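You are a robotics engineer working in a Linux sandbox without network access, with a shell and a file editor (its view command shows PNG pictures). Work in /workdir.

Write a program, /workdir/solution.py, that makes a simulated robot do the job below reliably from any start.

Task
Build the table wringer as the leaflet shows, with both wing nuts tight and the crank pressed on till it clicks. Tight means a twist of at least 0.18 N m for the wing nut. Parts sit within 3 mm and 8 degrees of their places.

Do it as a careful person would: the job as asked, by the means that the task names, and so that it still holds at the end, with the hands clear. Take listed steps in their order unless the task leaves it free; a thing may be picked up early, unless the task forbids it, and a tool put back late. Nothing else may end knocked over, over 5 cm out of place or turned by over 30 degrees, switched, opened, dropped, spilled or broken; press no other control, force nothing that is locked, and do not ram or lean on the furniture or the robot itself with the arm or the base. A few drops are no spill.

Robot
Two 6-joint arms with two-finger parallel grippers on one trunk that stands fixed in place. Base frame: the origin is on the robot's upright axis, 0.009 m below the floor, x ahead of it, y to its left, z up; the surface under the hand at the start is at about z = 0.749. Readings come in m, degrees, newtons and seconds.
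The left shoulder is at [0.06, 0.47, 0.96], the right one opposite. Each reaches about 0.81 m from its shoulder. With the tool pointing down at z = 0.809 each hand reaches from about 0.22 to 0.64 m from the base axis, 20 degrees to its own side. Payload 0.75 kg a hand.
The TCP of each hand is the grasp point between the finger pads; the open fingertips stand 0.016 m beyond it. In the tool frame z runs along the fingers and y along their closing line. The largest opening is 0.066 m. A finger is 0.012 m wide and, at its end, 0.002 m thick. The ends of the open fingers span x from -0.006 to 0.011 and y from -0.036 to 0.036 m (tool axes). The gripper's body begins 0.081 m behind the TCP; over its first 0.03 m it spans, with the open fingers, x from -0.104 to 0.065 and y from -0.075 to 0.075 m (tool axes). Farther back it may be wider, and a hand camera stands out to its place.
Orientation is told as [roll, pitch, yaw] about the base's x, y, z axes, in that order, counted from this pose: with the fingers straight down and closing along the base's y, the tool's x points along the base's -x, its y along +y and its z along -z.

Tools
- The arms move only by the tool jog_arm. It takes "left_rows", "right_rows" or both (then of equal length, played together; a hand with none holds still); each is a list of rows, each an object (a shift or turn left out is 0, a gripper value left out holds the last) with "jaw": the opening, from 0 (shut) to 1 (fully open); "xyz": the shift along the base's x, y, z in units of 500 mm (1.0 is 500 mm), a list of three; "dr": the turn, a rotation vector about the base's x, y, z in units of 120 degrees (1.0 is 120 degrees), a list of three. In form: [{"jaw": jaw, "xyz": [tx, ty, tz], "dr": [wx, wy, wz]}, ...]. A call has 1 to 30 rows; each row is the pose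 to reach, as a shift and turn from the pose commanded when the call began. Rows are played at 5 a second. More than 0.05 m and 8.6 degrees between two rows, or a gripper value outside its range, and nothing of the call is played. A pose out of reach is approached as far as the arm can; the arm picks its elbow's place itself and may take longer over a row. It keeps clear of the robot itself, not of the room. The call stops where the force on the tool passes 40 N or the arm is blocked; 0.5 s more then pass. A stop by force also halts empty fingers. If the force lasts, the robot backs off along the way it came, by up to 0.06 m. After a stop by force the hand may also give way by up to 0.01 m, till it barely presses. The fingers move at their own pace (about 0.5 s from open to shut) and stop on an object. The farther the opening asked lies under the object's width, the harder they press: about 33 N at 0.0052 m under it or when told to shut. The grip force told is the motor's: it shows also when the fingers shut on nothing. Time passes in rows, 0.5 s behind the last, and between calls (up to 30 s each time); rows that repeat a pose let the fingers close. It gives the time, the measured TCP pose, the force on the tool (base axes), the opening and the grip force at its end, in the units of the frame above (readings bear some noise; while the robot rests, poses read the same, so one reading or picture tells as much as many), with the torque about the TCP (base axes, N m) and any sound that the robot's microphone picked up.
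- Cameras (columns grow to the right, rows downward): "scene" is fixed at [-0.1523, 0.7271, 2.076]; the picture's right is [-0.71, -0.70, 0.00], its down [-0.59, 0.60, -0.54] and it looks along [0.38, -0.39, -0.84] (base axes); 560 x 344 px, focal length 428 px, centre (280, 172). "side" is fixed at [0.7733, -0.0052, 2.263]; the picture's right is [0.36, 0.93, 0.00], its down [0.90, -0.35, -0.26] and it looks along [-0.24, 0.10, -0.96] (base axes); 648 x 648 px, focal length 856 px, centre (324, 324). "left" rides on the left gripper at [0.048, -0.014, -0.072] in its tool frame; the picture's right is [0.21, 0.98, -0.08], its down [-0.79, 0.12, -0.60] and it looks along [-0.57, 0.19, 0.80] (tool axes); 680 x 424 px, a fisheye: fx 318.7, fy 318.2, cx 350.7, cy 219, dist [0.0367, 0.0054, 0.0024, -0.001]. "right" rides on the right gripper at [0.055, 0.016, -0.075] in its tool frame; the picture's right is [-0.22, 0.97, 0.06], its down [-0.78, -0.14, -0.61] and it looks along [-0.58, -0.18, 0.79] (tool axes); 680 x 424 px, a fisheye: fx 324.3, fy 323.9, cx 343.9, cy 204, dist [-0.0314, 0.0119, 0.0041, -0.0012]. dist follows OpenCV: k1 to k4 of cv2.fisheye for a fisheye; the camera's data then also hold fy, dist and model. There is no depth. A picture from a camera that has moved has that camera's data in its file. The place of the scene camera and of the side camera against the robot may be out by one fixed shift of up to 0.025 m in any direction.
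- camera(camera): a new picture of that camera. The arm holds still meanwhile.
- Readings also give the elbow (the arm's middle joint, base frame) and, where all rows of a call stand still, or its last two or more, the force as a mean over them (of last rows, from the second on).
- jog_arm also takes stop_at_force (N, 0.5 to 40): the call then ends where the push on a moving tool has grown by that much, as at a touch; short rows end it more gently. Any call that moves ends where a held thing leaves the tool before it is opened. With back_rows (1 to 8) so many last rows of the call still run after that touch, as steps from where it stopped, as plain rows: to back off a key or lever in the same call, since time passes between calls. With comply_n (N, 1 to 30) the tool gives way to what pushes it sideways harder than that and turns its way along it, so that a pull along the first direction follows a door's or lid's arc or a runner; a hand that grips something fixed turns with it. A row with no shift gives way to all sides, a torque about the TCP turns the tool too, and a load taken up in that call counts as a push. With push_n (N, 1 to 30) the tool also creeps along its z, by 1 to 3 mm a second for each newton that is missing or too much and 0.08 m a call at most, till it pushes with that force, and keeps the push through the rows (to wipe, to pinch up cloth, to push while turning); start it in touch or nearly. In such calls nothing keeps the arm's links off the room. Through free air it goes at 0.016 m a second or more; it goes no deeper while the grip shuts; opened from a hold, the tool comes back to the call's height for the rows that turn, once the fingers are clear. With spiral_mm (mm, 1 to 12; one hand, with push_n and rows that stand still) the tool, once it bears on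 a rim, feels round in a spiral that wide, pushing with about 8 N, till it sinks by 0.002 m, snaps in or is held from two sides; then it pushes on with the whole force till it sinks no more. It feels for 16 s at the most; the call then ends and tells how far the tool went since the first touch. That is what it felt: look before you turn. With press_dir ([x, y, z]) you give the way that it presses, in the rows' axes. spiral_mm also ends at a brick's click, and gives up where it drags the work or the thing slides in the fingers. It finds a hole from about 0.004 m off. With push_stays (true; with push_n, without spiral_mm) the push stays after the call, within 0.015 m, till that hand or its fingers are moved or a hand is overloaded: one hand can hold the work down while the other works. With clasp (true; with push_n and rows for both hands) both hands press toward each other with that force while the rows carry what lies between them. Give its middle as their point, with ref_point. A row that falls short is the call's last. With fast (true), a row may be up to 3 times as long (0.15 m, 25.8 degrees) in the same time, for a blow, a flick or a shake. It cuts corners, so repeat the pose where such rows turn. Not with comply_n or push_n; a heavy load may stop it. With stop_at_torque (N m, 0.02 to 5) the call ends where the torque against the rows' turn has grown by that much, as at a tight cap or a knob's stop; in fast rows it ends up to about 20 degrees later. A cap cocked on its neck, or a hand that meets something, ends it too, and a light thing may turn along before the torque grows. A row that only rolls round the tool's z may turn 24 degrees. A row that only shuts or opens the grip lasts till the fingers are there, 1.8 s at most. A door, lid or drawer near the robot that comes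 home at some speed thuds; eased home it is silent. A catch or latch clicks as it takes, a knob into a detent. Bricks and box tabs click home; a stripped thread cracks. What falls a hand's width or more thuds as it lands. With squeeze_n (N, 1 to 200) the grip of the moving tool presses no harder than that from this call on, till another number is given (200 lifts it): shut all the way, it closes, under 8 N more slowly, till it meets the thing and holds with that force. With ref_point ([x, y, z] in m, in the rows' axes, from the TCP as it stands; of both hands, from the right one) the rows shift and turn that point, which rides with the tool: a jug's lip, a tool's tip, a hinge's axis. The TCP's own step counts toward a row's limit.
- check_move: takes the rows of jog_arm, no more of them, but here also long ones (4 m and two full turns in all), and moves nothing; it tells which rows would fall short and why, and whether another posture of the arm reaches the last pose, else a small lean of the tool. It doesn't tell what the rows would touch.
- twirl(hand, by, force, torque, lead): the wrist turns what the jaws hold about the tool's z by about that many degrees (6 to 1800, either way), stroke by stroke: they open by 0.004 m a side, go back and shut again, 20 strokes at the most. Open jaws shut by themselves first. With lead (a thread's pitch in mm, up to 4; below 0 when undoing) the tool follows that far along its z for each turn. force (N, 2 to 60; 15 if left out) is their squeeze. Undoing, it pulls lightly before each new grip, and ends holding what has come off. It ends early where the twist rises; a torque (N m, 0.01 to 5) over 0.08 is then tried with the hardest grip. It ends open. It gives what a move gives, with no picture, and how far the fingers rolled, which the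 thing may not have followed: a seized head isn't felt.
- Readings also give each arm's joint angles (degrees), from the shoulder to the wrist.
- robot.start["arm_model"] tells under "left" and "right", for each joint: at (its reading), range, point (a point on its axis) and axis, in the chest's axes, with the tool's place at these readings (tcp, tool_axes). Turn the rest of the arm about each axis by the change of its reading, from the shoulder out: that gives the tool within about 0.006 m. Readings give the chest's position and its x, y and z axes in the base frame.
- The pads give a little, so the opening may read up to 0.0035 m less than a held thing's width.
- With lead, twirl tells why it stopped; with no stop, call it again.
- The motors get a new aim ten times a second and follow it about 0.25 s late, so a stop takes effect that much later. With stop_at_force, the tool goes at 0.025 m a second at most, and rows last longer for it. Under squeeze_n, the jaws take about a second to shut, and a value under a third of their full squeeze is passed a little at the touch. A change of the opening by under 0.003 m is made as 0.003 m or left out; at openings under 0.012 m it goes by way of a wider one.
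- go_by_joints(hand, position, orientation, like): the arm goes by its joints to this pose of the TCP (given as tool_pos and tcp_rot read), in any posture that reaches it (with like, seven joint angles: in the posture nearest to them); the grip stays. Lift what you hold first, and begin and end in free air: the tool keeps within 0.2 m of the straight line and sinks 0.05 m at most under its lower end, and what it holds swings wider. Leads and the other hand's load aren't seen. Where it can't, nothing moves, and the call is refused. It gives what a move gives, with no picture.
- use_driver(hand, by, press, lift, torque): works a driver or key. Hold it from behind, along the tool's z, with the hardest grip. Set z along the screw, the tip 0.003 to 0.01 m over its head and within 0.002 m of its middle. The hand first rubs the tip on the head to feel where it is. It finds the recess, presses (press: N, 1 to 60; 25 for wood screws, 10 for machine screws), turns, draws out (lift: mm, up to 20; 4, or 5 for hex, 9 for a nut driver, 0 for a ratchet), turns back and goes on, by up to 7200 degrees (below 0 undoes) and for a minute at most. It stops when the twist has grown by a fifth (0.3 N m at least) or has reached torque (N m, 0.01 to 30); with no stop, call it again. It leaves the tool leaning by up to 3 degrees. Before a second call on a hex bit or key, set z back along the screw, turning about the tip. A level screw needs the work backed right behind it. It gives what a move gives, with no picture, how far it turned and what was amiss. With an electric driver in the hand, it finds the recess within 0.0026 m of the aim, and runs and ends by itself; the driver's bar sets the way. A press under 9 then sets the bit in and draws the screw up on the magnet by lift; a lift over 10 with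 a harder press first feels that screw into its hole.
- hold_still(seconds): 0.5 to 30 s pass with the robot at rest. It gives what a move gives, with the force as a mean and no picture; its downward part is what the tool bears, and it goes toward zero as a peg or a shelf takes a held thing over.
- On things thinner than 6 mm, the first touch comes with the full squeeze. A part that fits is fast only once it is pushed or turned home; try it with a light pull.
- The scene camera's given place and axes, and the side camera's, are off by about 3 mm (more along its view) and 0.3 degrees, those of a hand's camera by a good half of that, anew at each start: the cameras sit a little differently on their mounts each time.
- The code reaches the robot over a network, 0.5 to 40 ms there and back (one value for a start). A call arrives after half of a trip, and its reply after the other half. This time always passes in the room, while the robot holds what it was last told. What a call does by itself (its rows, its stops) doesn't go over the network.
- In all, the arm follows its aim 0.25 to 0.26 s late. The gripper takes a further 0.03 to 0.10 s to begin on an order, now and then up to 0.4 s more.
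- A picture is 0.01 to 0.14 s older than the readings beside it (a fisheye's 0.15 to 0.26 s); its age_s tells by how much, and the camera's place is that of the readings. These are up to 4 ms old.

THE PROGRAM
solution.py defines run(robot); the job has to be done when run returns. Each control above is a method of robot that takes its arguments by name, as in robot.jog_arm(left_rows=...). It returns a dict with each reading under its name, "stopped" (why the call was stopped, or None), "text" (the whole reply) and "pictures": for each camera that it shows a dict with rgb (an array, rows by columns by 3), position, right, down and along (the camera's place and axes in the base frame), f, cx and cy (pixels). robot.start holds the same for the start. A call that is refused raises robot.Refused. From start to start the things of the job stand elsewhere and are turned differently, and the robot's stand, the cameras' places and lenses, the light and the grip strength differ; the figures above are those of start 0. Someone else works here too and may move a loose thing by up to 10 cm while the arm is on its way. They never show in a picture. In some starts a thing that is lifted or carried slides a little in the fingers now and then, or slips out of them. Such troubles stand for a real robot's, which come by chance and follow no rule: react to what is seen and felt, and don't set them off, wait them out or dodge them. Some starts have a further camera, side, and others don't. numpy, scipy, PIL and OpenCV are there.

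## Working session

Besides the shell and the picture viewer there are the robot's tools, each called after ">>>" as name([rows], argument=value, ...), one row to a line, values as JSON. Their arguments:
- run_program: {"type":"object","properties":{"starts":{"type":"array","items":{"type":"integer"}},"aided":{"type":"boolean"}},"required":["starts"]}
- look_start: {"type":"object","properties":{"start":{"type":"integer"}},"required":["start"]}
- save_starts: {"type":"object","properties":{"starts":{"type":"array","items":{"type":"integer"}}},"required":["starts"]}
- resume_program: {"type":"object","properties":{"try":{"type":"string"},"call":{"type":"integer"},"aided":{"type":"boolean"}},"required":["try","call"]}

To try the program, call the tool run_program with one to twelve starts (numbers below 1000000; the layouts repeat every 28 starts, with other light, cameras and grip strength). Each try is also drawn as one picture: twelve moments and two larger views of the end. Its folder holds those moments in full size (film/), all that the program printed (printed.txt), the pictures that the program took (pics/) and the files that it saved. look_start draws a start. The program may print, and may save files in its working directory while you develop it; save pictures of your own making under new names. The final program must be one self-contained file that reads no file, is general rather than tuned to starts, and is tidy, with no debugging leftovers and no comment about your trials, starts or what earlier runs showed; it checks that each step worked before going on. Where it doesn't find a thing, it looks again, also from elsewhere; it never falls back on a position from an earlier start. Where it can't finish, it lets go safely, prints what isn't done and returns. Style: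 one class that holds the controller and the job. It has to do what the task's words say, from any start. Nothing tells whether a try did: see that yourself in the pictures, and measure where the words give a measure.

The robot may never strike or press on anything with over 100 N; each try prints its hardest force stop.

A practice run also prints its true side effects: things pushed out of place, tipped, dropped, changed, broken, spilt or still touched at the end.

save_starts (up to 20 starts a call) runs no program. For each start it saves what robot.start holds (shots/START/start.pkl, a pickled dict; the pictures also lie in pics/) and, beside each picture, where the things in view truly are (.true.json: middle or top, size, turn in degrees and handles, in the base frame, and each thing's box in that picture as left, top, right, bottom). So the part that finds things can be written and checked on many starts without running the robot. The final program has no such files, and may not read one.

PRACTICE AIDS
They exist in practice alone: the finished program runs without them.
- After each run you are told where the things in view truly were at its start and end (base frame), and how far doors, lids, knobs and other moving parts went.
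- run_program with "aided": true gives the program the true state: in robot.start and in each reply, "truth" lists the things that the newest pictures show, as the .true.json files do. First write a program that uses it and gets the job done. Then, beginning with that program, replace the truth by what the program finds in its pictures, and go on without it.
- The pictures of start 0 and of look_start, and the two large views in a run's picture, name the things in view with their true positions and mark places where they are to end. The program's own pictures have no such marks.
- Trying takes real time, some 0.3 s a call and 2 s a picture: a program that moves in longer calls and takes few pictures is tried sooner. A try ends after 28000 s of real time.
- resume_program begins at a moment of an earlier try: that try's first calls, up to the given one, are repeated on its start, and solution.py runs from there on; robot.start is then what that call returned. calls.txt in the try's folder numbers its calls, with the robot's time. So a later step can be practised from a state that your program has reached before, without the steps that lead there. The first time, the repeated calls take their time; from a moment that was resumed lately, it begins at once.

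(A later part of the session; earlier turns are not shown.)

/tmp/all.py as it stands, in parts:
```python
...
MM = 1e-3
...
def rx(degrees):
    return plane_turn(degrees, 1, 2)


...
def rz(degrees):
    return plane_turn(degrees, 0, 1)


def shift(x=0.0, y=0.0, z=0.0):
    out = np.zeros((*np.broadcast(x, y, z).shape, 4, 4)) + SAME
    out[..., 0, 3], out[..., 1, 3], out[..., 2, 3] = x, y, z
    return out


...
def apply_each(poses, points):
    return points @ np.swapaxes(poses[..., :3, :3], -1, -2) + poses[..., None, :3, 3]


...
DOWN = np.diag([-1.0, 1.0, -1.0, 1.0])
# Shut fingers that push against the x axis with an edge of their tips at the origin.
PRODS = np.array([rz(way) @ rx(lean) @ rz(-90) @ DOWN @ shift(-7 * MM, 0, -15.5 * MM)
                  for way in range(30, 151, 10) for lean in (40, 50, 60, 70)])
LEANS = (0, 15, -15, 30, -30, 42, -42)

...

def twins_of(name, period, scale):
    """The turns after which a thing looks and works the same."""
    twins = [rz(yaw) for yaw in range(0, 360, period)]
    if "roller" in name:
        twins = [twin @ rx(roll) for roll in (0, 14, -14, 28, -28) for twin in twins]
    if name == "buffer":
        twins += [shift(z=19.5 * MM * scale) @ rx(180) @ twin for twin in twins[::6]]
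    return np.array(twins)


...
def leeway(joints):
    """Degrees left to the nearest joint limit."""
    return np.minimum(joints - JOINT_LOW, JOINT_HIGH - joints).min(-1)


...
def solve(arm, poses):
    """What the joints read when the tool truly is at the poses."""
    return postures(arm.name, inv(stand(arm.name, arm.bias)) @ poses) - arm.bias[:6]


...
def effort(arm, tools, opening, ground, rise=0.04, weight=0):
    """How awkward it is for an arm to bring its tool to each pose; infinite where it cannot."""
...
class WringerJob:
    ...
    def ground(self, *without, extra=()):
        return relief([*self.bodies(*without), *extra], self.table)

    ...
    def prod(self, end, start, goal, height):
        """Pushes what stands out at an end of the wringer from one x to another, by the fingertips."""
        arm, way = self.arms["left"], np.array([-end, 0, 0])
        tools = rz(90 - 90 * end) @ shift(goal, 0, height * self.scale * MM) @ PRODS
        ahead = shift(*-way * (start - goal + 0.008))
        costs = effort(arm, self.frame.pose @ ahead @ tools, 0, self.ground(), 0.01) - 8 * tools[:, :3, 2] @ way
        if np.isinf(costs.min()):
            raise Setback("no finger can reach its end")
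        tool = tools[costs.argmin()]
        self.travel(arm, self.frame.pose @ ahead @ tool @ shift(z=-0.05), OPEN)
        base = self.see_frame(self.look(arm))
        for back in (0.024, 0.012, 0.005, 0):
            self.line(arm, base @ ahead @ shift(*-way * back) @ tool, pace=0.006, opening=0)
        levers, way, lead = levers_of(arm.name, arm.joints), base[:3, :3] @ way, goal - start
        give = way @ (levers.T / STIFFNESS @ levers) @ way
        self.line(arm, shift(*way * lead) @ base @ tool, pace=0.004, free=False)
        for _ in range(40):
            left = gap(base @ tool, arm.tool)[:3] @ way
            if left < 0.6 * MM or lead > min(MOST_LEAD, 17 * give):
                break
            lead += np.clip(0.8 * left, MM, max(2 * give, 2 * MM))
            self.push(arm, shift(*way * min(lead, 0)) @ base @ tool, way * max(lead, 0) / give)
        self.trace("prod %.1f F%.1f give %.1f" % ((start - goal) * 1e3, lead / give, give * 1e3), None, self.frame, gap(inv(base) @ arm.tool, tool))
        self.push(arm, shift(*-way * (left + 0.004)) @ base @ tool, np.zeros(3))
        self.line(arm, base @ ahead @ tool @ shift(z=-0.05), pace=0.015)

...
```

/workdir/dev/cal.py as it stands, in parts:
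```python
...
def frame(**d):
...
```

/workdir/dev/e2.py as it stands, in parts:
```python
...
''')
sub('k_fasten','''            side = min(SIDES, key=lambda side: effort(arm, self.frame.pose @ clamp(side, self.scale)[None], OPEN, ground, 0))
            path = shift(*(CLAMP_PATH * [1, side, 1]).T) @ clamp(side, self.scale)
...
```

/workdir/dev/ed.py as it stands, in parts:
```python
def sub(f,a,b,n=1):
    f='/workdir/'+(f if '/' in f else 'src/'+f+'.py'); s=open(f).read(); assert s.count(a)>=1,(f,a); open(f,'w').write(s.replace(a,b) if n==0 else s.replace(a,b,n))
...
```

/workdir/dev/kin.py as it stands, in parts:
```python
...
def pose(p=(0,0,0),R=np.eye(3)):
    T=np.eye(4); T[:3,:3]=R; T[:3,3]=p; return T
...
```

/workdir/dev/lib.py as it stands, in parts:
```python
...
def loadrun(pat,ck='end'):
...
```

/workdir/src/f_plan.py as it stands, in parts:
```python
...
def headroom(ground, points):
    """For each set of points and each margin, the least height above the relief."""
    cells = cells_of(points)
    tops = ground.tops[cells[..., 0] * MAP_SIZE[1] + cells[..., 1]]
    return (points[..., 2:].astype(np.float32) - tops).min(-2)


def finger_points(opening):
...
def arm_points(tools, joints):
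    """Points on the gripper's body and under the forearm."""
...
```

View /tmp/t.jpg

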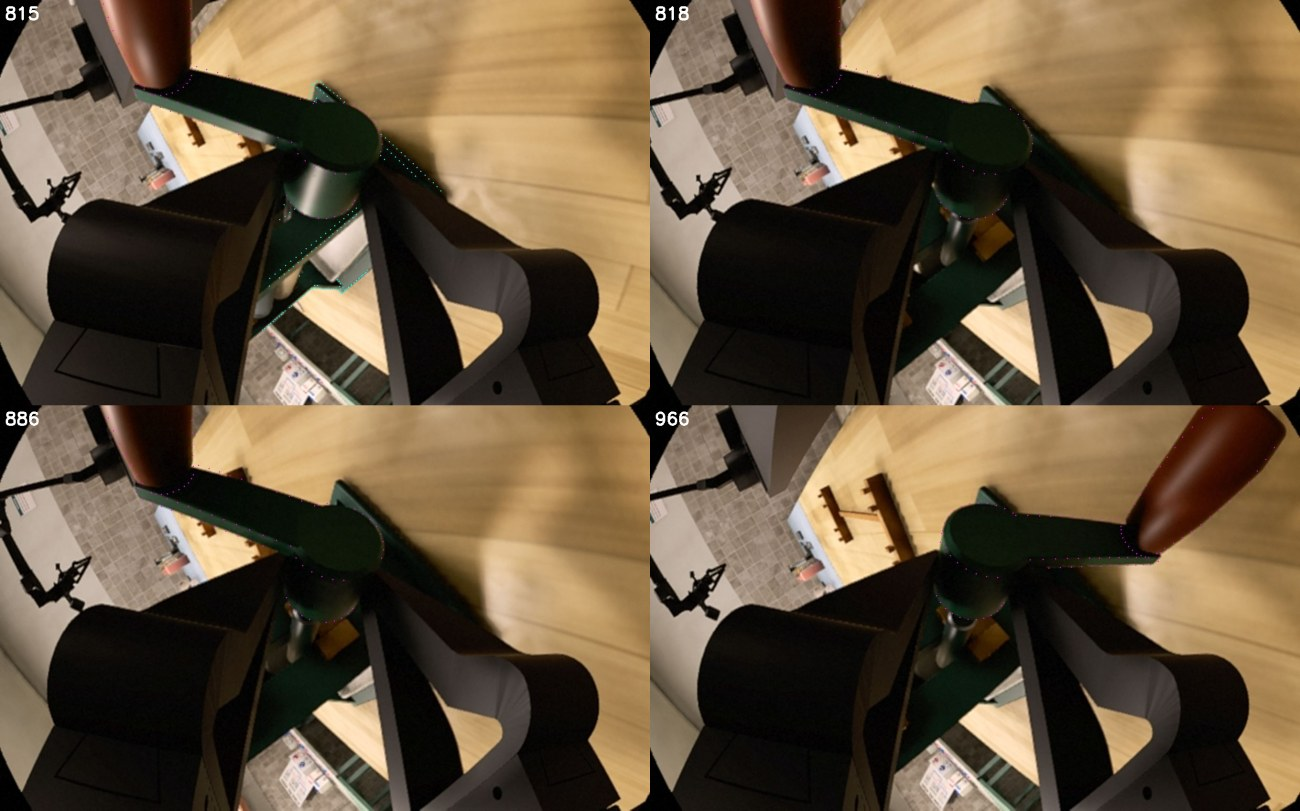

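```bash
cd /workdir && grep -l "snap" runs/*/out.txt runs/*/printed.txt | tr '\n' ' '; for f in $(grep -l "snap" runs/*/out.txt | head -6); do echo == $f; grep -v "frame frame" $f | grep -B7 -A7 -m1 "snap" | cut -c1-190; done
```

```text
runs/036_start48/out.txt runs/038_start48/out.txt runs/040_start48/out.txt runs/042_start48/out.txt runs/047_start0/out.txt == runs/036_start48/out.txt
1140 1658 55 180 [-29.5  36.4 105.6  82.3  45.8  55.3] 29.6410922736968
1140 1658 65 0 [ -31.4   39.5  107.2   94.1   53.7 -138.4] 25.890660183653523
1140 1658 65 180 [-31.6  40.1 107.4  94.4  54.   40.8] 25.606421885962533
1140 1658 [array([177.6,   0.5,  76.2]), array([119.7,  -7. ,  81.4])]
1145 1665 before [-3.4, 2.2, 1.8] [155.7 -30.8 105.1] w69.7 0.1 [-8.9 -3.1 -0.2] tilt 91 yaw -169.0 z [0 [-8.1 -0.2  0.4] t [-8.2 
1147 1668 at [-11.0, 2.4, 9.9] [150.4  -0.9  84.2] w70.2 1.8 [-8.1 -1.3 -1.2] tilt 91 yaw -172.0 z [0 [-7.7  0.7  0.4] t [-7.2 
1147 1668 == checkpoint at cpu 1
1148 1674   TEXT heard: snap
1149 1674 shut [-12.2, 0.5, 10.1] [150.9  -1.2  85.2] w59.0 32.9 [-8.9 -3.1  0.8] tilt 90 yaw -158.0 z [0 [-7.2 -0.6  0.4] t [-7.2 
1151 1676 held [-10.9, 1.3, 9.6] [151.   -1.2  85.2] w59.0 33.2 [-8.9 -3.1  0.8] tilt 90 yaw -158.0 z [0 [-7.2 -0.6  0.4] t [-7.2 
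1154 1680 open [-6.2, 0.7, 4.6] [153.1  -1.   84.6] w70.2 0.0 [-8.9 -3.1  0.8] tilt 90 yaw -158.0 z [0 [-7.2 -0.6  0.4] t [-7.2 
1154 1680 == checkpoint end cpu 1
== runs/038_start48/out.txt
1123 1635 (8, 0) [8.0, -11.5, -3.3] [-2.4 -0.4  1.5  0.3 -0.4  0.4] w23.4 [-1.7 22.  37.8] tilt 90 yaw 22.0 z  [-0.5 -0.1  0.4] t [0.  0
1125 1636 (8, 8) [2.0, -6.5, 7.2] [-2.3 -1.   0.3  0.  -0.4  0.4] w23.4 [-1.3 23.  36.8] tilt 90 yaw 22.0 z  [-1.4  0.3  0.4] t [-0.5 
1127 1638 (10, 16) [6.2, -11.4, 12.6] [-2.8 -0.9  0.  -0.  -0.3  0.4] w23.4 [-2.7 22.4 36.8] tilt 90 yaw 22.0 z  [-1.4  0.3  0.4] t [-0.9 
1129 1639 (12, 24) [5.0, -10.2, 17.0] [-3.6 -0.9 -0.4 -0.2 -0.2  0.1] w23.4 [-2.7 22.4 35.8] tilt 90 yaw 22.0 z  [-1.4  0.3  0.4] t [-1.8 
1131 1640 (14, 24) [8.7, -14.6, 15.9] [-4.5 -0.9 -0.4 -0.3 -0.   0.2] w23.4 [-3.6 22.8 35.8] tilt 90 yaw 22.0 z  [-2.7 -0.3  0.4] t [-2.8 
1133 1642 (16, 24) [13.2, -18.1, 9.9] [-6.  -1.6 -0.3 -0.4 -0.1  0.2] w23.4 [-4.9 22.3 35.8] tilt 90 yaw 22.0 z  [-3.7  0.1  0.4] t [-3.7 
1135 1643 (18, 24) [10.6, -17.1, 8.2] [-7.7 -2.1 -0.4 -0.6 -0.2  0. ] w23.4 [-6.2 21.7 35.8] tilt 90 yaw 22.0 z  [-5.  -0.4  0.4] t [-5.  
1136 1645   TEXT heard: snap
1137 1645 (20, 24) [10.5, -20.1, 10.6] [-9.8 -1.8  0.  -0.6 -0.1  0.2] w23.4 [-8.4 21.6 35.8] tilt 90 yaw 22.0 z  [-6.3 -1.   0.4] t [-5.9 
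{'stopped': None, 'time_s': 1644.7, 'heard': 'snap', 'stops so far': '9, the hardest at 40 N', 'pictures': {}}
1139 1646 (21, 24) [14.0, -21.9, 10.0] [-10.2  -1.8  -0.   -0.3  -0.7   0. ] w23.4 [-8.4 21.6 36.8] tilt 90 yaw 22.0 z  [-6.3 -1.   1.4] t [-5.9 
1141 1648 (10, 12) [-17.6, 14.9, -8.3] [-0.6 -0.8  3.3 -0.2 -1.3 -0.2] w23.4 [-0.  23.5 36.8] tilt 90 yaw 22.0 z  [2.1 1.  1.4] tilt [2.6 1
1143 1650 (0, 0) [-12.4, 14.8, -20.1] [34.5 -4.7  5.2  0.6 -2.  -3.6] w23.0 [ 3.3 21.1 33.8] tilt 90 yaw 21.0 z  [ 4.9 -0.2  1.4] t [4.8 1
1143 1650 == checkpoint end cpu 1
== runs/040_start48/out.txt
1128 1638 (14, 0.025) [-29.5, 13.9, 7.7] [-0.54, -0.09, 0.49] [ 5.  -0.8  3.6 -0.5 12.8  5.8] [ 5.9 22.1 30.8] tilt 94 y [1.7 0 [ 1.8 
1130 1639 (14, 0.005) [3.5, -5.2, -2.3] [-0.38, -0.05, 0.59] [ 5.  -1.2  3.4  0.8 12.   2. ] [ 6.4 20.8 30.8] tilt 94 y [1.7 0 [2.2 0
1132 1641 (0, 0.002) [3.7, -2.6, -1.6] [0.03, -0.01, -0.09] [ 4.8 -1.7  2.3 -0.  -0.  -0.6] [ 6.4 20.8 35.8] tilt 87 y [1.7 0 [2.2 0
1134 1642 7 [-5.0, -3.5, -1.2] [0.08, 0.04, -0.09] [ 3.5 -1.1  2.3 -0.4  0.1  0.2] [ 4.6 21.6 35.8] tilt 87 y [ 1.3  [ 0.9 
1135 1644   STOP jog_arm stopped in row 5 (left hand): the arm was blocked; the commanded pose is now the measured one
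1136 1644 28 [-3.8, 1.6, 3.1] [0.11, 0.04, 0.09] [-5.  -1.2  1.3 -0.2  0.9  1.4] [-4.5 23.2 31.8] tilt 90 y [-4.   [-4.5 
1137 1645   STOP jog_arm stopped in row 5 (left hand): the arm was blocked (hand on something outside); the commanded pose is now the measured one
1137 1645   TEXT heard: snap
1138 1645 34 [-3.2, 0.6, 4.3] [-0.03, 0.01, 0.02] [-9.1  0.3 -0.3  0.6  0.2  1. ] [-5.4 23.6 32.8] tilt 90 y [-4.   [-4.5 
1138 1645 == checkpoint end cpu 1
== runs/042_start48/out.txt
1130 1642 0 [4.2, -3.2, 0.1] [167.7  -4.2  69.2] [167.6  13.1  86.5] [ 1.6 -6.4 -2.2] tilt 96 yaw -178. [-0.5  [0.  0
1133 1645 free [-0.3, 0.1, -3.0] [188.5 -33.9  94.1] [188.3  -6.8 121.7] [ 2.  -5.5 -2.2] tilt 96 yaw 178.0 [-0.5  [0.  0
1133 1645 == checkpoint free cpu 1
1133 1645 [0.4 0.1 0.9] [array([125. ,   0. ,  85.5]), array([195. ,  -0.4,  78.9])] [-30.2  37.4 110.6 103.2  49.1  40.6]
1139 1653 before [-3.6, 1.3, 1.6] [122.5 -40.3  96.4] [192.4 -40.4  89.8] [ 2.  -5.5 -2.2] tilt 96 yaw 178.0 [-0.5  [0.  0
1141 1656 at [-15.9, 3.1, 6.8] [123.9  -2.1  87. ] [193.8  -1.9  80.3] [ 2.6 -1.4 -2.2] tilt 95 yaw 153.0 [0.8 0 [0.4 0
1143 1658 down [-7.7, -3.2, 22.9] [123.7  -4.   81. ] [193.3  -5.7  71.8] [ 2.5  0.8 -3.2] tilt 96 yaw 120.0 [0.8 0 [ 0.9 
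1144 1664   TEXT heard: snap
1145 1664 shut [-14.9, -2.2, 27.8] [124.2  -4.2  80.2] [184.7  -4.6  73.1] [-3.3 -0.   0.8] tilt 90 yaw -160. [-1.   [-0.9 
1147 1665 open [-7.7, -3.6, 22.3] [122.6  -4.5  80.2] [192.1  -6.6  70.4] [-3.3 -0.   0.8] tilt 90 yaw -157. [-1.   [-0.5 
1150 1669 out [4.4, -1.9, -4.2] [123.2 -41.9  98.7] [193.  -42.1  91.9] [-3.3 -0.   0.8] tilt 90 yaw -157. [-1.   [-0.5 
1150 1669 == checkpoint end cpu 1
== runs/047_start0/out.txt
1054 1685   seated crank s39 w38 n98 [ 0.4 -1.1  0.  -4.4 -3.8  2. ] 
1054 1685   SEAT crank [ 2.1  0.3  0.3 -0.   5.9  2.1] [-1.   1.5 -4.1] tilt 98 yaw -52.0 z [0.752, 0.844]
1056 1688   seated crank s35 w30 n111 [-0.4 -1.4  1.3 -5.  -3.7  0.7] 
1056 1688   SEAT crank [ 2.9  0.8  2.  -0.   6.6  0.3] [-1.   1.5 -4.1] tilt 98 yaw -52.0 z [0.752, 0.844]
1065 1704   prod 1.0 F3.4 give 0.9 frame [-2.9 -0.1 -0.1  0.1 -0.1 -0.1] 
1073 1716   clamp at crank [-0.2  1.4  5.9 -0.3  0.2  0.1] 
1074 1717   clamp down crank [-1.9  1.6 -1.  -0.4  3.2 -2.2] 
1075 1723   TEXT heard: snap
1075 1723   clamp shut 54.9 crank [-6.7  2.7 -0.  -0.3  2.7 -2. ] 
1080 1731   seated cream s35 w35 n41 [ 5.1 -5.5 -1.3 -0.  -0.  -0.1] 
1080 1731   SEAT cream [-8.5  0.3 -0.1  0.   0.  -0.1] [-8.4  0.6  1. ] tilt 90 yaw -133.0 z [0.807, 0.853]
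1082 1734   seated cream s29 w14 n101 [ 3.9 -6.  -1.  -0.1 -0.1 -0.8] 
1082 1734   SEAT cream [-8.6  0.4 -0.6  0.  -0.7  0.1] [-8.4  0.6  1. ] tilt 90 yaw -133.0 z [0.807, 0.853]
1082 1734 SETBACK no finger can reach its end
1086 1739   seated cream s29 w20 n78 [-0.4  0.  -0.2 -0.2 -0.3  0.3] 
```

```bash
cd /workdir && sed -n 1,150p src/f_plan.py; cat src/f_tow.py
```

```text
# ---------------------------------------------------------------- room on the table

CELL, MAP_CORNER, MAP_SIZE = 2.5 * MM, np.array([-0.1, -1.0]), np.array([460, 880])
MARGINS = np.array([1.5, 4, 7, 12, 20, 32]) * MM


def level(pose, height):
    """The pose with the same place and heading that stands upright at a height."""
    return shift(*pose[:2, 3], height) @ rz(heading(pose[:3, 0]))


def grid(step, height):
    x, y = np.mgrid[0.17:0.9:step, -0.85:1.1:step]
    return np.dstack([x, y, np.full_like(x, height)])


def middle(thing):
    return apply(thing.pose, thing.kind.form.centre)


def corners_of(thing):
    return apply(thing.pose, thing.kind.form.corners)


def berth(points, corners):
    """How far, seen from above, points lie outside the hull of some corners."""
    sides = ConvexHull(corners[:, :2]).equations
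    return (points[..., :2] @ sides[:, :2].T + sides[:, 2]).max(-1)


def sketch(form, count=60):
    """A few points spread over a shape's edges."""
    points = np.vstack([form.corners, form.points, form.rims[:, :3] - form.rims[:, 6:7] * [0, 0, 1]
                        * np.abs(form.rims[:, 3:4])])
    chosen, far = [], norm(points - form.centre)
    while len(chosen) < count and far.max() > 0.011:
        chosen.append(points[far.argmax()])
        far = np.minimum(far if len(chosen) > 1 else np.inf, norm(points - chosen[-1]))
    return np.array(chosen)


def cells_of(points):
    return np.clip((points[..., :2] - MAP_CORNER) / CELL + 0.5, 0, MAP_SIZE - 1).astype(np.int32)


def relief(bodies, table):
    """Heights of the table, the robot's stand and the bodies, widened by each of the margins."""
    x, y = MAP_CORNER[:, None, None] + CELL * np.mgrid[:MAP_SIZE[0], :MAP_SIZE[1]]
    heights = np.where((x < 0.18) & (np.abs(y) < 0.64), 0.85, table).astype(np.float32)
    heights[np.hypot(x - 0.06, np.abs(y) - 0.47) < 0.085] = 1.0
    for form, pose in bodies:
        cells = cells_of(apply(pose, form.corners))
        area = tuple(slice(a, b + 1) for a, b in zip(cells.min(0), cells.max(0)))
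        eye = apply(pose, form.centre) + [0, 0, 60]
        beams = unit(np.dstack([x[area], y[area], 0 * x[area] + table]).reshape(-1, 3) - eye)
        top = eye[2] + cast(form, apply(inv(pose), eye), beams @ pose[:3, :3])[0] * beams[:, 2]
        top = np.where(top > table, np.maximum(top, table + 6 * MM), table)
        heights[area] = np.maximum(heights[area], top.reshape(x[area].shape))
    discs = [np.uint8(np.hypot(*np.mgrid[-13:14, -13:14]) <= m / CELL + 0.5) for m in MARGINS]
    return Record(table=table, tops=np.dstack([cv2.dilate(heights, disc) for disc in discs])
                  .reshape(-1, len(MARGINS)))


def headroom(ground, points):
    """For each set of points and each margin, the least height above the relief."""
    cells = cells_of(points)
    tops = ground.tops[cells[..., 0] * MAP_SIZE[1] + cells[..., 1]]
    return (points[..., 2:].astype(np.float32) - tops).min(-2)


def finger_points(opening):
    sections = [(16, -2.6, 7.6, 0, 2), (8, -5.4, 9.2, 1, 5.5), (0, -8.2, 10.8, 1.5, 9),
                (-12, -12.5, 13.2, 3, 14), (-30, -19, 17, 4, 22), (-44, -25, 26, 3, 31),
                (-62, -31, 28, 3, 35)]
    return np.array([(x, side * (opening / MM / 2 + y), z) for z, x0, x1, y0, y1 in sections
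                     for side in SIDES for x, y in ((x0, y0), (x0, y1), (x1, y0), (x1, y1),
                                                    ((x0 + x1) / 2, y1))]) * MM


def palm_points():
    across = np.interp(np.linspace(-108, 72, 9), [-108, -45, 45, 72], [32, 77, 77, 36])
    points = [(x, y, -60) for x in (32, 51, 70) for y in (-34, -12, 12, 34)]
    for x, half in zip(np.linspace(-108, 72, 9), across):
        points += [(x, y, -78) for y in np.linspace(-half, half, round(half / 11) + 1)]
        points += [(x, side * half, z) for side in SIDES for z in (-112, -145)]
    return np.array(points) * MM


PALM = palm_points()


def arm_points(tools, joints):
    """Points on the gripper's body and under the forearm."""
    waist, slope = np.radians(joints[..., 0]), np.radians(joints[..., 1] + joints[..., 2])
    along = np.stack([np.cos(waist) * np.sin(slope), np.sin(waist) * np.sin(slope), np.cos(slope)], -1)
    aside = np.stack([-np.sin(waist), np.cos(waist), 0 * waist], -1)
    axes = np.stack([along, aside, np.cross(aside, along)], -2)
    forearm = np.array([(-back, y, 0.04) for back in np.arange(0, 0.23, 0.028) for y in (-0.03, 0, 0.03)])
    wrist = apply_each(tools, np.array([[0, 0, -HAND]]))
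    return np.concatenate([apply_each(tools, PALM), wrist + forearm @ axes], -2)


def effort(arm, tools, opening, ground, rise=0.04, weight=0):
    """How awkward it is for an arm to bring its tool to each pose; infinite where it cannot."""
    joints = solve(arm, tools)
    room = np.minimum(leeway(joints), leeway(solve(arm, shift(z=rise) @ tools)) + 2)
    cost = np.where(room > 0, 4 * np.exp(-np.maximum(room, 0) / 6) + 2 * (1 + tools[..., 2, 2]), np.inf)
    cost += np.maximum(np.abs(joints[..., 3]) - 105, 0) / 5 + np.maximum(26 - joints[..., 4], 0) / 3
    if weight:
        spare = payload(joints) - weight
        cost += np.where(spare > -0.3, 40 * np.exp(-3 * np.maximum(spare, -0.3)), np.inf)
    can = np.isfinite(cost)
    fingers = headroom(ground, apply_each(tools[can], finger_points(opening))) > -1.5 * MM
    cost[can] += np.array([np.inf, 3, 1, 0.3, 0, 0, 0])[fingers.sum(-1)]
    can = np.isfinite(cost)
    body = headroom(ground, arm_points(tools[can], joints[can])) > MARGINS * 0.7
    cost[can] += np.array([np.inf, 8, 3, 1.2, 0.4, 0, 0])[body.sum(-1)]
    return cost


def grip_efforts(arms, kind, poses, ground, rise=0.04):
    """Efforts by arm, grip, pose and twin for holding a thing at some poses."""
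    twins = np.reshape(poses, (-1, 1, 4, 4)) @ kind.twins
    return np.array([[effort(arm, twins @ grip.pose, grip.opening, ground, rise, kind.weight) + grip.cost
                      + slant_cost(kind, twins @ grip.pose) for grip in kind.grips] for arm in arms])


def slant_cost(kind, tools):
    """The fingers close level, unless they hold something round."""
    round_thing = "roller" in kind.name or kind.name == "crank"
    return np.where(round_thing | (np.abs(tools[..., 2, 1]) < 0.25), 0, np.inf)


def relay(arms, thing, stops, final, ground, later, must_stop):
    """The first leg of the easiest way to get a thing into a grip from which it can be seated.

    final holds the effort of seating by arm and grip; on the way the thing may be put down at
    any of the stops, for another grip or the other arm.
    """
    here = grip_efforts(arms, thing.kind, thing.pose, ground)[:, :, 0] + thing.grudges
    onward = final + (np.inf if must_stop else 0)
    if (here.min(-1) + onward).min() > 9:
        there = grip_efforts(arms, thing.kind, stops.poses, later)
        holding, least = final, there.min(-1)
        for _ in range(4):
            lying_there = (least + holding[..., None]).min((0, 1))[stops.settles]
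            through = least + lying_there + stops.costs + 5
            holding = np.minimum(final, through.min(-1, initial=np.inf))


# ---------------------------------------------------------------- towing the frame

GYRATION = 0.168   # how far from its middle the frame's friction acts, at the nominal scale


def towed(pose, post, targets, scale, steps=10):
    """The poses that the frame slides through while one post is pulled straight to each target."""
    yaw = np.full(len(targets), heading(pose[:3, 0]))
    start, poses = apply(pose, post)[:2], []
    stride = (targets - start) / steps
    for i in range(1, steps + 1):
        for _ in range(3):
            lever = rz(yaw)[:, :2, :2] @ post[:2]
            twist = lever[:, 0] * stride[:, 1] - lever[:, 1] * stride[:, 0]
            yaw = yaw + np.degrees(twist / ((GYRATION * scale) ** 2 + post[:2] @ post[:2])) / 3
        poses.append(shift(*(start + i * stride).T, pose[2, 3]) @ rz(yaw) @ shift(*-post[:2]))
    return np.stack(poses, 1)


def remoteness(poses, scale, rollers):
    """How ill the frame's poses suit the left arm's upright hand, and the way to the rollers."""
    posts = apply_each(poses, np.array([(end * CHEEK, y, 0) for end in SIDES for y in (0, STUD)])
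                       * scale * MM)[..., :2]
    out = posts - SHOULDER["left"][:2]
    bearing = np.degrees(np.arctan2(out[..., 1], out[..., 0])).min(-1)
    beside = norm(posts[..., None, :] - rollers[:, :2]).min((-1, -2))
    excess = [(norm(out).max(-1) - 0.512) / 0.011, (0.29 - norm(out).min(-1)) / 0.015,
              (-42 - bearing) / 6, (0.15 - beside) / 0.015]
    return np.square(np.maximum(excess, 0)).sum(0)


def plan_tow(arm, frame, kinds, scale, fixed, loose, plot, rollers):
    """Pulls that bring the frame into easy reach: for each, the post and the poses passed."""
    base = frame.kind.form.high
    rim = np.array([(x * base[0], y * base[1], 0) for x in np.linspace(-1, 1, 17)
                    for y in np.linspace(-1, 1, 9) if max(abs(x), abs(y)) == 1])
    strides = np.array([rz(way)[:2, 0] * length for way in range(0, 360, 15)
                        for length in (0.03, 0.06, 0.1, 0.15, 0.2, 0.26, 0.33)])
    cranks = (short_of("crank", seat_of("crank", 1, scale), 0.005) @ turns_at_seat("crank")[:, None]
              @ np.array([grip.pose for grip in kinds["crank"].grips if not grip.cost])).reshape(-1, 4, 4)
    alone = relief([(frame.kind.form, shift(0.6, 0, 0.7)),
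                    (kinds["bar"].form, shift(0.6, 0, 0.72) @ seat_of("bar", 1, scale))], 0.7)
    cranks = cranks[headroom(alone, apply_each(shift(0.6, 0, 0.7) @ cranks, PALM))[:, 3] > 0.01]
    cranks, clamps = cranks[cranks[:, 2, 2] < -0.4], clamp_paths(scale)[:, [0, -1]]

    def final_cost(pose):
        return (remoteness(pose, scale, rollers)
                + min(20, effort(arm, pose @ cranks, 0.04, fixed, 0).min())
                + min(40, effort(arm, pose @ clamps, OPEN, fixed, 0).max(1).min()) / 2)

    def pulls(pose, end):
        post = np.array([end * CHEEK, 0, 0]) * scale * MM
        paths = towed(pose, post, apply(pose, post)[:2] + strides, scale)
        points = apply_each(paths, rim)
        free = (headroom(fixed, points) > -2 * MM).sum(-1)
        free_now = (headroom(fixed, apply(pose, rim)) > -2 * MM).sum()
        squeeze = np.array([9, 4, 1.5, 0.5, 0.15, 0, 0])
        cost = (np.maximum(squeeze[free] - squeeze[free_now] * 0.6 ** np.arange(10), 0).sum(1)
                + 3 + 6 * norm(strides) + 2.5 * (headroom(loose, points)[..., 3] < -2 * MM).mean(1)
                + np.where(within(points, plot, 0.01).all((1, 2)), 0, np.inf))
        out = apply_each(paths, post[None])[:, :, 0, :2] - SHOULDER[arm.name][:2]
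        arm_of_force = np.abs((out[..., ::-1] * [1, -1] * unit(strides)[:, None]).sum(-1))
        cost += 12 * np.maximum(arm_of_force * norm(out) / 0.49 ** 2 - 1, 0).max(1)
        grips = rz(90 - 90 * end) @ np.array([grip.pose for grip in frame.kind.grips])
        room = np.minimum(leeway(solve(arm, paths[:, 3::3, None] @ grips)).min(1),
                          leeway(solve(arm, pose @ grips))).max(1)
        return paths, cost + np.where(room > 0, 4 * np.exp(-np.maximum(room, 0) / 6), np.inf)

    beam = [Record(pose=frame.pose, cost=0.0, pulls=[])]
    best = final_cost(frame.pose), []
    for _ in range(4):
        options = []
        for node, end in ((node, end) for node in beam for end in SIDES):
            paths, costs = pulls(node.pose, end)
            hope = node.cost + costs + 2 * np.sqrt(remoteness(paths[:, -1], scale, rollers))
            options += [Record(pose=paths[i, -1], cost=node.cost + costs[i], hope=hope[i],
                               pulls=[*node.pulls, Record(end=end, poses=paths[i])])
                        for i in np.flatnonzero(node.cost + costs < best[0])]
        beam = []
        for node in sorted(options, key=lambda node: node.hope)[:400]:
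            apart = [norm(apply(node.pose - other.pose, rim[::8])).max() for other in beam]
            if len(beam) < 24 and min(apart, default=1) > 0.045:
                beam.append(node)
            if node.cost + remoteness(node.pose, scale, rollers) < best[0]:
                best = min(best, (node.cost + final_cost(node.pose), node.pulls), key=lambda b: b[0])
    return best
```

```bash
cd /workdir/dev && cat lib.py | head -50 && sed -n 150,298p ../src/f_plan.py && python - <<'E'
from lib import *
J,V,seen=loadrun('047_start0')
np.set_printoptions(precision=1,suppress=True,linewidth=200)
arm=J.arms['left']; end=-1; way=np.array([1,0,0]); goal=.155; start=.1635
tools = rz(90 - 90 * end) @ shift(goal, 0, 80.5 * J.scale * MM) @ PRODS
ahead = shift(*-way * (start - goal + 0.008))
T=J.frame.pose@ahead@tools; q=solve(arm,T); g=J.ground()
f=headroom(g, apply_each(T, finger_points(0)))*1e3; b=headroom(g,arm_points(T,q))*1e3
for i in range(0,len(T),3): print(30+10*(i//4),40+10*(i%4),q[i],'%.0f'%leeway(q[i]),f[i,:2],b[i,:3])
E
```

```text
import sys,time,glob,os,re
from util import *
SRC=''.join(open(f).read() for f in sorted(glob.glob('/workdir/src/*.py'))); open('/tmp/all.py','w').write(SRC); exec(compile(SRC,'/tmp/all.py','exec'))
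np.set_printoptions(suppress=True,precision=2,linewidth=200)
def tr(L,name):
    out=[]
    for r in L:
        for t in r['truth']:
            if name in t['name'] and not any(norm(np.subtract(t['centre'],u['centre']))<.004 for u in out): out.append(t)
    return out
def tpose(o): return shift(*o['centre'][:2],o['foot_top_z'][0])@rz(o['yaw'])
def draw(v,items,z=2,crop=None,gam=.7,others=()):
    im=zoom((255*(v.rgb[...,::-1]/255.)**gam).astype(np.uint8),z); c=(340*z,212*z)
    for n,(form,T) in enumerate(items):
        o=edges_in(v,form,T,list(others)+[it for m,it in enumerate(items) if m!=n],1.5)
        for p in o.pixels: cv2.circle(im,tuple(np.round((p+.5)*z-.5).astype(int).tolist()),1 if z>=2 else 0,[(255,0,255),(255,255,0),(0,0,255)][n%3],-1)
        if n==0: c=project(v.lens,apply(inv(v.pose)@T,form.centre))*z
    return cv2.getRectSubPix(im,crop,(float(c[0]),float(c[1]))) if crop else im
def label(im,t): cv2.putText(im,t,(3,14),0,.45,(0,0,0),3); cv2.putText(im,t,(3,14),0,.45,(255,255,255),1); return im
def loadrun(pat,ck='end'):
    d=sorted(glob.glob('/workdir/runs/'+pat))[-1]; J=WringerJob.__new__(WringerJob); J.__dict__.update(pickle.load(open(sorted(glob.glob(d+'/ck_%s*'%ck))[-1],'rb')))
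    V,seen=pickle.load(open(d+'/views.pkl','rb')); J.dir=d
    for h in HANDS:
        F=sorted(glob.glob(d+'/pics/*%s*.png'%h),key=lambda f:[int(a) for a in re.findall(r'\d+',os.path.basename(f))]); W=[v for v in V if v.hand==h]
        for v,f in zip(W,F[len(F)-len(W):]): v.file=f
    J.kinds=make_kinds(J.scale); WringerJob.trace=lambda *a:None
    for t in J.things:
        if t.kind.name in STAGES or t is J.frame: t.kind=J.kinds[t.kind.name]
    return J,V,seen
def dev(J,v):
    if v.rgb is None: v.rgb=np.ascontiguousarray(cv2.imread(v.file)[...,::-1])
    return J.develop(v)
def topview(J,S,st=.003):
    x,y=np.mgrid[.95:.12:-st,1.0:-.75:-st]; im=np.ascontiguousarray((np.exp(mosaic(S,np.dstack([x,y,0*x+J.table]))[0])-8).astype(np.uint8)[...,::-1]); px=lambda p:(round((1.0-p[1])/st),round((.95-p[0])/st))
    cv2.polylines(im,[np.array([px(apply(J.plot,[a*.35,b*.7,0])) for a,b in((1,1),(1,-1),(-1,-1),(-1,1))])],True,(0,0,255),1)
    for t in J.things:
        if t.pose is not None:
            cv2.polylines(im,[cv2.convexHull(np.array([px(p) for p in corners_of(t)]))],True,(255,0,255),1)
            if getattr(t.kind,'small',0): cv2.putText(im,t.kind.name[:2],px(middle(t)+[0,-.025,0]),0,.4,(255,0,0),1)
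    return im
PAL=np.float32([(0,0,0),(90,90,90),(0,200,0),(255,0,255),(20,70,130),(0,220,255),(0,0,255),(200,255,200),(255,120,0),(255,255,255),(60,0,0)])
def oddsim(v): return np.clip(v.odds/255.@PAL,0,255).astype(np.uint8)
            holding = np.minimum(final, through.min(-1, initial=np.inf))
        onward = np.minimum(onward, through.min(-1, initial=np.inf))
    total = here + onward[..., None]
    a, g, t = np.unravel_index(total.argmin(), total.shape)
    if np.isinf(total.min()):
        raise Setback("no grip is within reach")
    leg = Record(arm=arms[a], grip=thing.kind.grips[g], twin=thing.kind.twins[t], choice=(a, g),
                 stop=None, lifts=True, cost=total.min())
    if must_stop or onward[a, g] < final[a, g]:
        i = through[a, g].argmin()
        twin = thing.kind.twins[there[a, g, i].argmin()]
        leg.stop, leg.settled = stops.poses[i] @ twin, stops.poses[stops.settles[i]]
    return leg


def odd_pinch(arms, thing, ground):
    """The easiest way to pinch a small thing about its middle, whichever way it is turned."""
    points, best = apply(thing.pose, sketch(thing.kind.form)), Record(cost=np.inf)
    boss = {"wing nut": (0, 0, 0.007), "crank": (0, 0, 0.013)}.get(thing.kind.name)
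    centre = apply(thing.pose, boss or thing.kind.form.centre)
    points = points[norm(points - centre) < 0.036]
    for yaw in range(0, 360, 15):
        extent = apply(rz(-yaw), points - centre)[:, 1]
        opening = min(np.ptp(extent) + 0.009, OPEN)
        tools = (shift(*centre) @ rz(yaw) @ shift(y=(extent.min() + extent.max()) / 2)
                 @ ry(np.arange(-50, 51, 10)) @ DOWN @ inv(TIP))
        for arm in arms:
            costs = effort(arm, tools, opening, ground, 0.02) + 30 * opening
            if costs.min() < best.cost:
                grip = Record(pose=inv(thing.pose) @ tools[costs.argmin()], width=None, opening=opening)
                best = Record(arm=arm, grip=grip, twin=SAME, stop=None, lifts=True, cost=costs.min())
    if np.isinf(best.cost):
        raise Setback("no hand can get at it")
    return best


def bar_slide(arms, bar, ground, plot):
    """A way to slide the bar by a corner of its head to where it can be lifted by its middle."""
    scale, centre, legs = bar.kind.form.high[0] / 155, middle(bar), []
    steps = [np.append(rz(way)[:3, 0] * length, [0, 0, turn]) for way in range(0, 360, 30)
             for length in (0.05, 0.1, 0.15) for turn in (0, 0.5, -0.5)]
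    paths = np.array([[moved(bar.pose, t * step) for t in (0.2, 0.4, 0.6, 0.8, 1)] for step in steps])
    points = apply_each(paths, sketch(bar.kind.form) * [1, 1, 0])
    stops = paths[(headroom(ground, points)[..., 1] > -0.005).all(1) & within(points, plot, 0).all((1, 2)), -1]
    onward = np.minimum(grip_efforts(arms, bar.kind, stops, ground).min((0, 1, 3)), 100 * stops[:, 0, 3])
    lugs = [grip for x in SIDES for y in SIDES for grip in pinches((x * CHEEK, y * 26, 7.5), rz(90), 40)]
    for arm, grip in ((arm, grip) for grip in sized(lugs, scale / MM) for arm in arms):
        costs = effort(arm, np.vstack([[bar.pose], stops]) @ grip.pose, grip.opening, ground, 0.01)
        legs += [Record(arm=arm, grip=grip, twin=SAME, stop=stop, lifts=False, cost=cost)
                 for stop, cost in zip(stops, costs[0] + costs[1:] + onward) if np.isfinite(cost)]
    if not legs:
        raise Setback("no hand can get at it")
    return min(legs, key=lambda leg: leg.cost + 5 * norm(leg.stop[:3, 3] - centre))


def free_stops(kind, ground, plot, lies=1, count=500):
    """Poses on the bare table in which a thing may be put down, most of them between the arms."""
    dice = np.random.default_rng(0)
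    x, y, yaw, luck = dice.uniform([0.2, -0.5, 0, 0], [0.75, 1, 360, 1], (60 * count, 4)).T
    nearer, farther = (np.hypot(x - 0.06, np.abs(y) + side * 0.47) for side in (-1, 1))
    keep = (nearer < 0.66) & ((farther < 0.7) | (luck < (0.12 if kind.small else 1)))
    places = shift(x[keep], y[keep], ground.table) @ rz(yaw[keep])
    lies = [(lie, 0) for lie in kind.lies[:lies + (kind.name in ("crank", "wing nut"))]]
    if "roller" in kind.name:
        lies = [(shift(z=kind.form.high[2]), 4)]
    points = np.vstack([apply(lie, sketch(kind.form)) for lie, _ in lies]) * [1, 1, 0]
    points = apply_each(places, np.vstack([points, points[:24] * [1, 0.2, 0]]))
    free = (headroom(ground, points) > -2 * MM).sum(1) * within(points, plot, 0.04 * kind.small).all(1)
    chosen = np.flatnonzero(free >= 4 + kind.small)[:count * 2 // len(kind.twins) // len(lies)]
    settles = list(range(len(lies)))
    if kind.name == "wing nut":
        for lean in (10, -10, 18, -18):
            lies.append((shift(z=abs(lean) * 0.125 * MM) @ ry(lean), (lean / 12) ** 2))
            settles.append(1)
    return Record(poses=np.vstack([places[chosen] @ lie for lie, _ in lies]),
                  costs=np.concatenate([(6 - free[chosen]) * 0.7 + cost for _, cost in lies]),
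                  settles=np.concatenate([np.arange(len(chosen)) + i * len(chosen) for i in settles]))


def raised(arm, joints, height):
    """The posture with the tool that much higher, drawn in as far as the arm's reach demands."""
    if not height:
        return joints
    pose = shift(z=height) @ forward(arm.name, joints)
    wrist = pose[:3, 3] - HAND * pose[:3, 2] - SHOULDER[arm.name]
    most = np.sqrt(max(0.598 ** 2 - wrist[2] ** 2, 0.01))
    pose[:2, 3] -= unit(wrist[:2]) * max(0, norm(wrist[:2]) - most)
    return np.clip(postures(arm.name, pose), JOINT_LOW, JOINT_HIGH)


def safest_route(arm, goal, carried, ground):
    """Postures from the arm's aim to the goal that keep the hand and its load off the relief."""
    heights, best = (0, 0.04, 0.1, 0.17, 0.26), (np.inf, None)
    ups, downs = ([raised(arm, joints, height) for height in heights
                   if not height or forward(arm.name, joints)[2, 3] + height < ground.table + 0.42]
                  for joints in (arm.aim, goal))

    def leg(a, b):
        path = np.linspace(a, b, 2 + int(norm((b - a) * [1, 1, 0.6, 0.4, 0.4, 0.3]) / 1.5))
        tools = biased(arm.name, arm.bias, path)
        points = np.concatenate([apply_each(tools, carried), arm_points(tools, path)], 1)
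        risk = np.array([400, 60, 25, 10, 4, 2, 1])[(headroom(ground, points) > MARGINS).sum(1)]
        return (risk[1:] + risk[:-1]) @ norm(np.diff(points, axis=0)).max(1), list(path[1:])

    climbs, descents = ([leg(a, b) for a, b in zip(ups, ups[1:])],
                        [leg(b, a) for a, b in zip(downs, downs[1:])])
    for i, j in np.ndindex(len(ups), len(downs)):
        legs = [*climbs[:i], leg(ups[i], downs[j]), *descents[:j][::-1]]
        cost = sum(cost for cost, _ in legs)
        if cost < best[0]:
            best = cost, [arm.aim, *(joints for _, path in legs for joints in path)]
    return np.array(best[1])


def seat_of(name, end, scale):
    """Where a part belongs, in the frame's axes; end tells which cheek it goes to."""
    x, y, z = {"pan": (0, 0, 7), "bearing": (CHEEK, 0, SLOT_FLOOR), "cream roller": (0, 0, 80.5),
               "grey roller": (0, 0, 120.5), "brass block": (CHEEK, 0, 125.5),
               "buffer": (CHEEK, 0, 160), "bar": (0, 0, POST_TOP),
               "wing nut": (CHEEK, STUD, POST_TOP + 14), "crank": (158.5, 0, 80.5)}[name]
    return shift(*np.array([x * end, y, z]) * scale * MM) @ ry(90 * (name == "crank"))


def turns_at_seat(name):
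    """The turns about its own z that a part is free to have at its seat."""
    return rz(np.arange(0, 360, 15)) if name in ("wing nut", "crank") else SAME[None]


def short_of(name, seat, distance):
    """The pose in which a part has that far left to go to its seat, in the frame's axes."""
    return (shift(x=distance) if name == "crank" else shift(z=distance)) @ seat


def misfit(name, pose, place):
    """The gap from a place to a part's pose in the frame's axes, but for the turn that is free."""
    if name in ("pan", "bearing", "brass block", "bar"):
        return gap(pose, place)
    axis = 0 if "roller" in name else 2
    return np.append((pose - place)[:3, 3], np.cross(place[:3, axis], pose[:3, axis]))


def sits(kind, error):
    if kind.name == "pan":   # anywhere in its pocket, but not with an edge on the rim
        highest = error[2] + np.abs(error[3:5]) @ kind.form.high[1::-1]
        return norm(error[:2]) < 3.2 * MM and highest < 3.5 * MM
    return norm(error[:3]) < 2.6 * MM and norm(error[3:]) < np.radians(6)
STAGES = {"pan": (14, 6, 0), "bearing": (127, 119.7, 62), "cream roller": (112, 92, 0),
          "grey roller": (72, 52, 0), "brass block": (61, 54.2, 0), "buffer": (26, 11.5, 0),
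          "bar": (33, 26.3, 0), "wing nut": (19, 12.3, 0), "crank": (45.5, 21.5, 5)}
30 40 [-35.9  63.4  36.4  35.1  96.8  64.4] 3 [73.4 73.4] [-28.1 -28.1 -29.2]
30 70 [-41.1  84.7  11.   63.6 114.1  72.1] -19 [70.3 70.3] [3.9 3.9 3.9]
40 60 [-38.3  81.4  11.   52.1 118.7  66.4] -15 [71.4 71.4] [27.1 27.1 27.1]
50 50 [-35.2  78.6  11.   40.1 121.3  58.3] -13 [72.3 72.3] [52. 52. 52.]
60 40 [-31.9  76.2  11.   28.2 121.4  48.6] -13 [73.4 73.4] [-14.3 -14.3 -14.3]
60 70 [-35.2  84.   11.   53.2 135.3  58.2] -18 [70.3 70.3] [3.9 3.9 3.9]
70 60 [-32.2  81.1  11.   38.4 136.4  46.1] -15 [71.4 71.4] [27.1 27.1 27.1]
80 50 [-29.1  78.6  11.   24.3 134.8  33. ] -14 [72.3 72.3] [52. 52. 52.]
90 40 [-26.3  76.3  11.   12.6 130.6  20.5] -13 [73.4 73.4] [ -1.3 -13.7 -13.7]
90 70 [-27.6  83.7  11.   29.3 151.1  31.2] -30 [70.3 70.3] [-67.1 -67.1 -67.1]
100 60 [-24.8  81.1  11.   11.5 147.   13.4] -26 [71.4 71.4] [-64.8 -65.3 -65.3]
110 50 [-22.2  78.6  11.   -0.6 140.3  -0.5] -19 [72.3 72.3] [-21.  -21.  -34.8]
120 40 [-20.1  76.3  11.   -7.6 132.2 -11.3] -13 [73.4 73.4] [-13.8 -23.4 -23.8]
120 70 [-19.5  83.6  11.  -15.9 154.5 -16.9] -33 [70.3 70.3] [-67.1 -67.2 -67.2]
130 60 [-17.1  81.1  11.  -23.1 145.1 -26.9] -24 [71.4 71.4] [-43.5 -43.5 -64.7]
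140 50 [-15.3  78.6  11.  -25.9 135.4 -34.3] -14 [72.3 72.3] [-20.8 -20.8 -20.8]
150 40 [-14.2  76.3  11.  -25.7 125.8 -41.2] -13 [73.4 11.7] [-26.  -26.  -26.1]
150 70 [-11.7  83.9  11.  -49.  142.4 -53.1] -21 [70.3 70.3] [3.9 3.9 3.9]
```

```bash
cd /workdir/dev && cat ed.py rs xr.py && python - <<'E'
from ed import *
sub('c_parts','''# Shut fingers that push against the x axis with an edge of their tips at the origin.
PRODS = np.array([rz(way) @ rx(lean) @ rz(-90) @ DOWN @ shift(-7 * MM, 0, -15.5 * MM)
                  for way in range(30, 151, 10) for lean in (40, 50, 60, 70)])
''','')
sub('c_parts','''def twins_of(''','''def prod_poses():
    """Poses of the shut tool in which a corner of its tips pushes against the x axis at the origin."""
    tools = np.array([rz(way) @ rx(lean) @ rz(roll) @ DOWN for way in range(-10, 191, 10)
                      for lean in (40, 50, 60, 70) for roll in range(-180, 1, 45)])
    tips = apply_each(tools, MM * np.array([(x, y, 16) for x in (-2.6, 7.6) for y in (-1.5, 1.5)]))
    corners = tips[np.arange(len(tips)), tips[..., 0].argmin(1)]
    return shift(*-(corners + (tips.mean(1) - corners) * [0, 0.25, 0.25]).T) @ tools


def twins_of(''')
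sub('k_fasten','@ PRODS','@ prod_poses()')
sub('k_fasten','''        costs = effort(arm, self.frame.pose @ ahead @ tools, 0, self.ground(), 0.01) - 8 * tools[:, :3, 2] @ way
''','''        costs = (effort(arm, self.frame.pose @ shift(*-way * 0.009) @ tools, 0, self.ground(), 0.01)
                 - 4 * tools[:, :3, 2] @ way - 2 * tools[:, 2, 0])
''')
E
python - <<'E'
from lib import *
J,V,seen=loadrun('047_start0')
np.set_printoptions(precision=1,suppress=True,linewidth=200)
arm=J.arms['left']; end=-1; way=np.array([1,0,0]); goal=.155; start=.1635
tools = rz(90 - 90 * end) @ shift(goal, 0, 80.5 * J.scale * MM) @ prod_poses()
T=J.frame.pose@shift(-.009)@tools; q=solve(arm,T); g=J.ground()
c=effort(arm,T,0,g,.01)
P=[(w,l,r) for w in range(-10,191,10) for l in (40,50,60,70) for r in range(-180,1,45)]
f=headroom(g, apply_each(T, finger_points(0)))*1e3; b=headroom(g,arm_points(T,q))*1e3
for i in np.argsort(c- 4 * tools[:, :3, 2] @ way - 2 * tools[:, 2, 0])[:6]: print(P[i],'%.1f'%c[i],q[i],'%.0f'%leeway(q[i]),f[i,:3],b[i,:4])
E
```

```text
def sub(f,a,b,n=1):
    f='/workdir/'+(f if '/' in f else 'src/'+f+'.py'); s=open(f).read(); assert s.count(a)>=1,(f,a); open(f,'w').write(s.replace(a,b) if n==0 else s.replace(a,b,n))
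def redef(f,name,new):
    import re
    f='/workdir/'+(f if '/' in f else 'src/'+f+'.py'); s=open(f).read()
    m=re.search(r'^( *)def %s\(.*?(?=\n+\1(?:def |class |# ---|[A-Za-z])|\Z)'%name,s,re.S|re.M); assert m,name
    open(f,'w').write(s[:m.start()]+new.strip('\n')+(s[m.end():] or '\n'))
#!/bin/bash
# dev/rs STEPS TOW run/ck ... : builds a resuming solution
cd /workdir; s=$1; t=$2; shift 2; L=""; for a in "$@"; do f=$(ls runs/${a%%/*}/ck_${a##*/}_*.pkl | head -1); L="$L'/workdir/$f',"; echo $f; done
echo "RESUME=[$L]; STEPS=$s; TOW=$t" > /tmp/rs.py; dev/mk dev/harness.py /tmp/rs.py dev/xr.py
def main(J):
    steps=[(n,e) for n in STAGES for e in SIDES[:J.kinds[n].count] if not any(t.seated and t.end==e for t in J.named(n))][:STEPS]
    if not J.named('pan')[0].seated and not getattr(J,'studied',0) and TOW: J.persist(J.draw_frame_near); J.persist(J.study_frame)
    for n,e in steps: J.trace('step',None,None,(n,0,n,e)); J.persist(J.fit_part,n,e)
    log('DONE'); J.park()
(-10, 40, -180) inf [-35.8  39.1  83.   46.9  55.4 167.8] 0 [ -99.5 -105.4 -112.6] [-19.3 -19.3 -41.4 -55. ]
(-10, 40, -135) inf [-35.9  39.2  83.   46.9  55.4 122.7] 27 [ -99.8 -104.2 -106.2] [-27.3 -27.3 -46.2 -46.2]
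(-10, 40, -90) inf [-35.7  38.9  83.3  47.   55.3  77.7] 27 [-110.5 -112.1 -112.1] [-46.8 -46.8 -46.8 -54.9]
(-10, 40, -45) inf [-36.3  39.8  82.3  46.8  55.8  32.4] 26 [-104.7 -104.7 -107.7] [-70.4 -70.4 -70.4 -70.4]
(-10, 40, 0) inf [-35.9  39.9  81.4  46.5  56.  -11.6] 26 [ -99.5  -99.5 -105.4] [-68.6 -68.6 -68.6 -68.6]
(-10, 50, -180) inf [-38.8  40.9  85.6  60.   57.9 155.3] 13 [-104.5 -108.3 -120.8] [ -9.3  -9.3 -31.9 -48.3]
```

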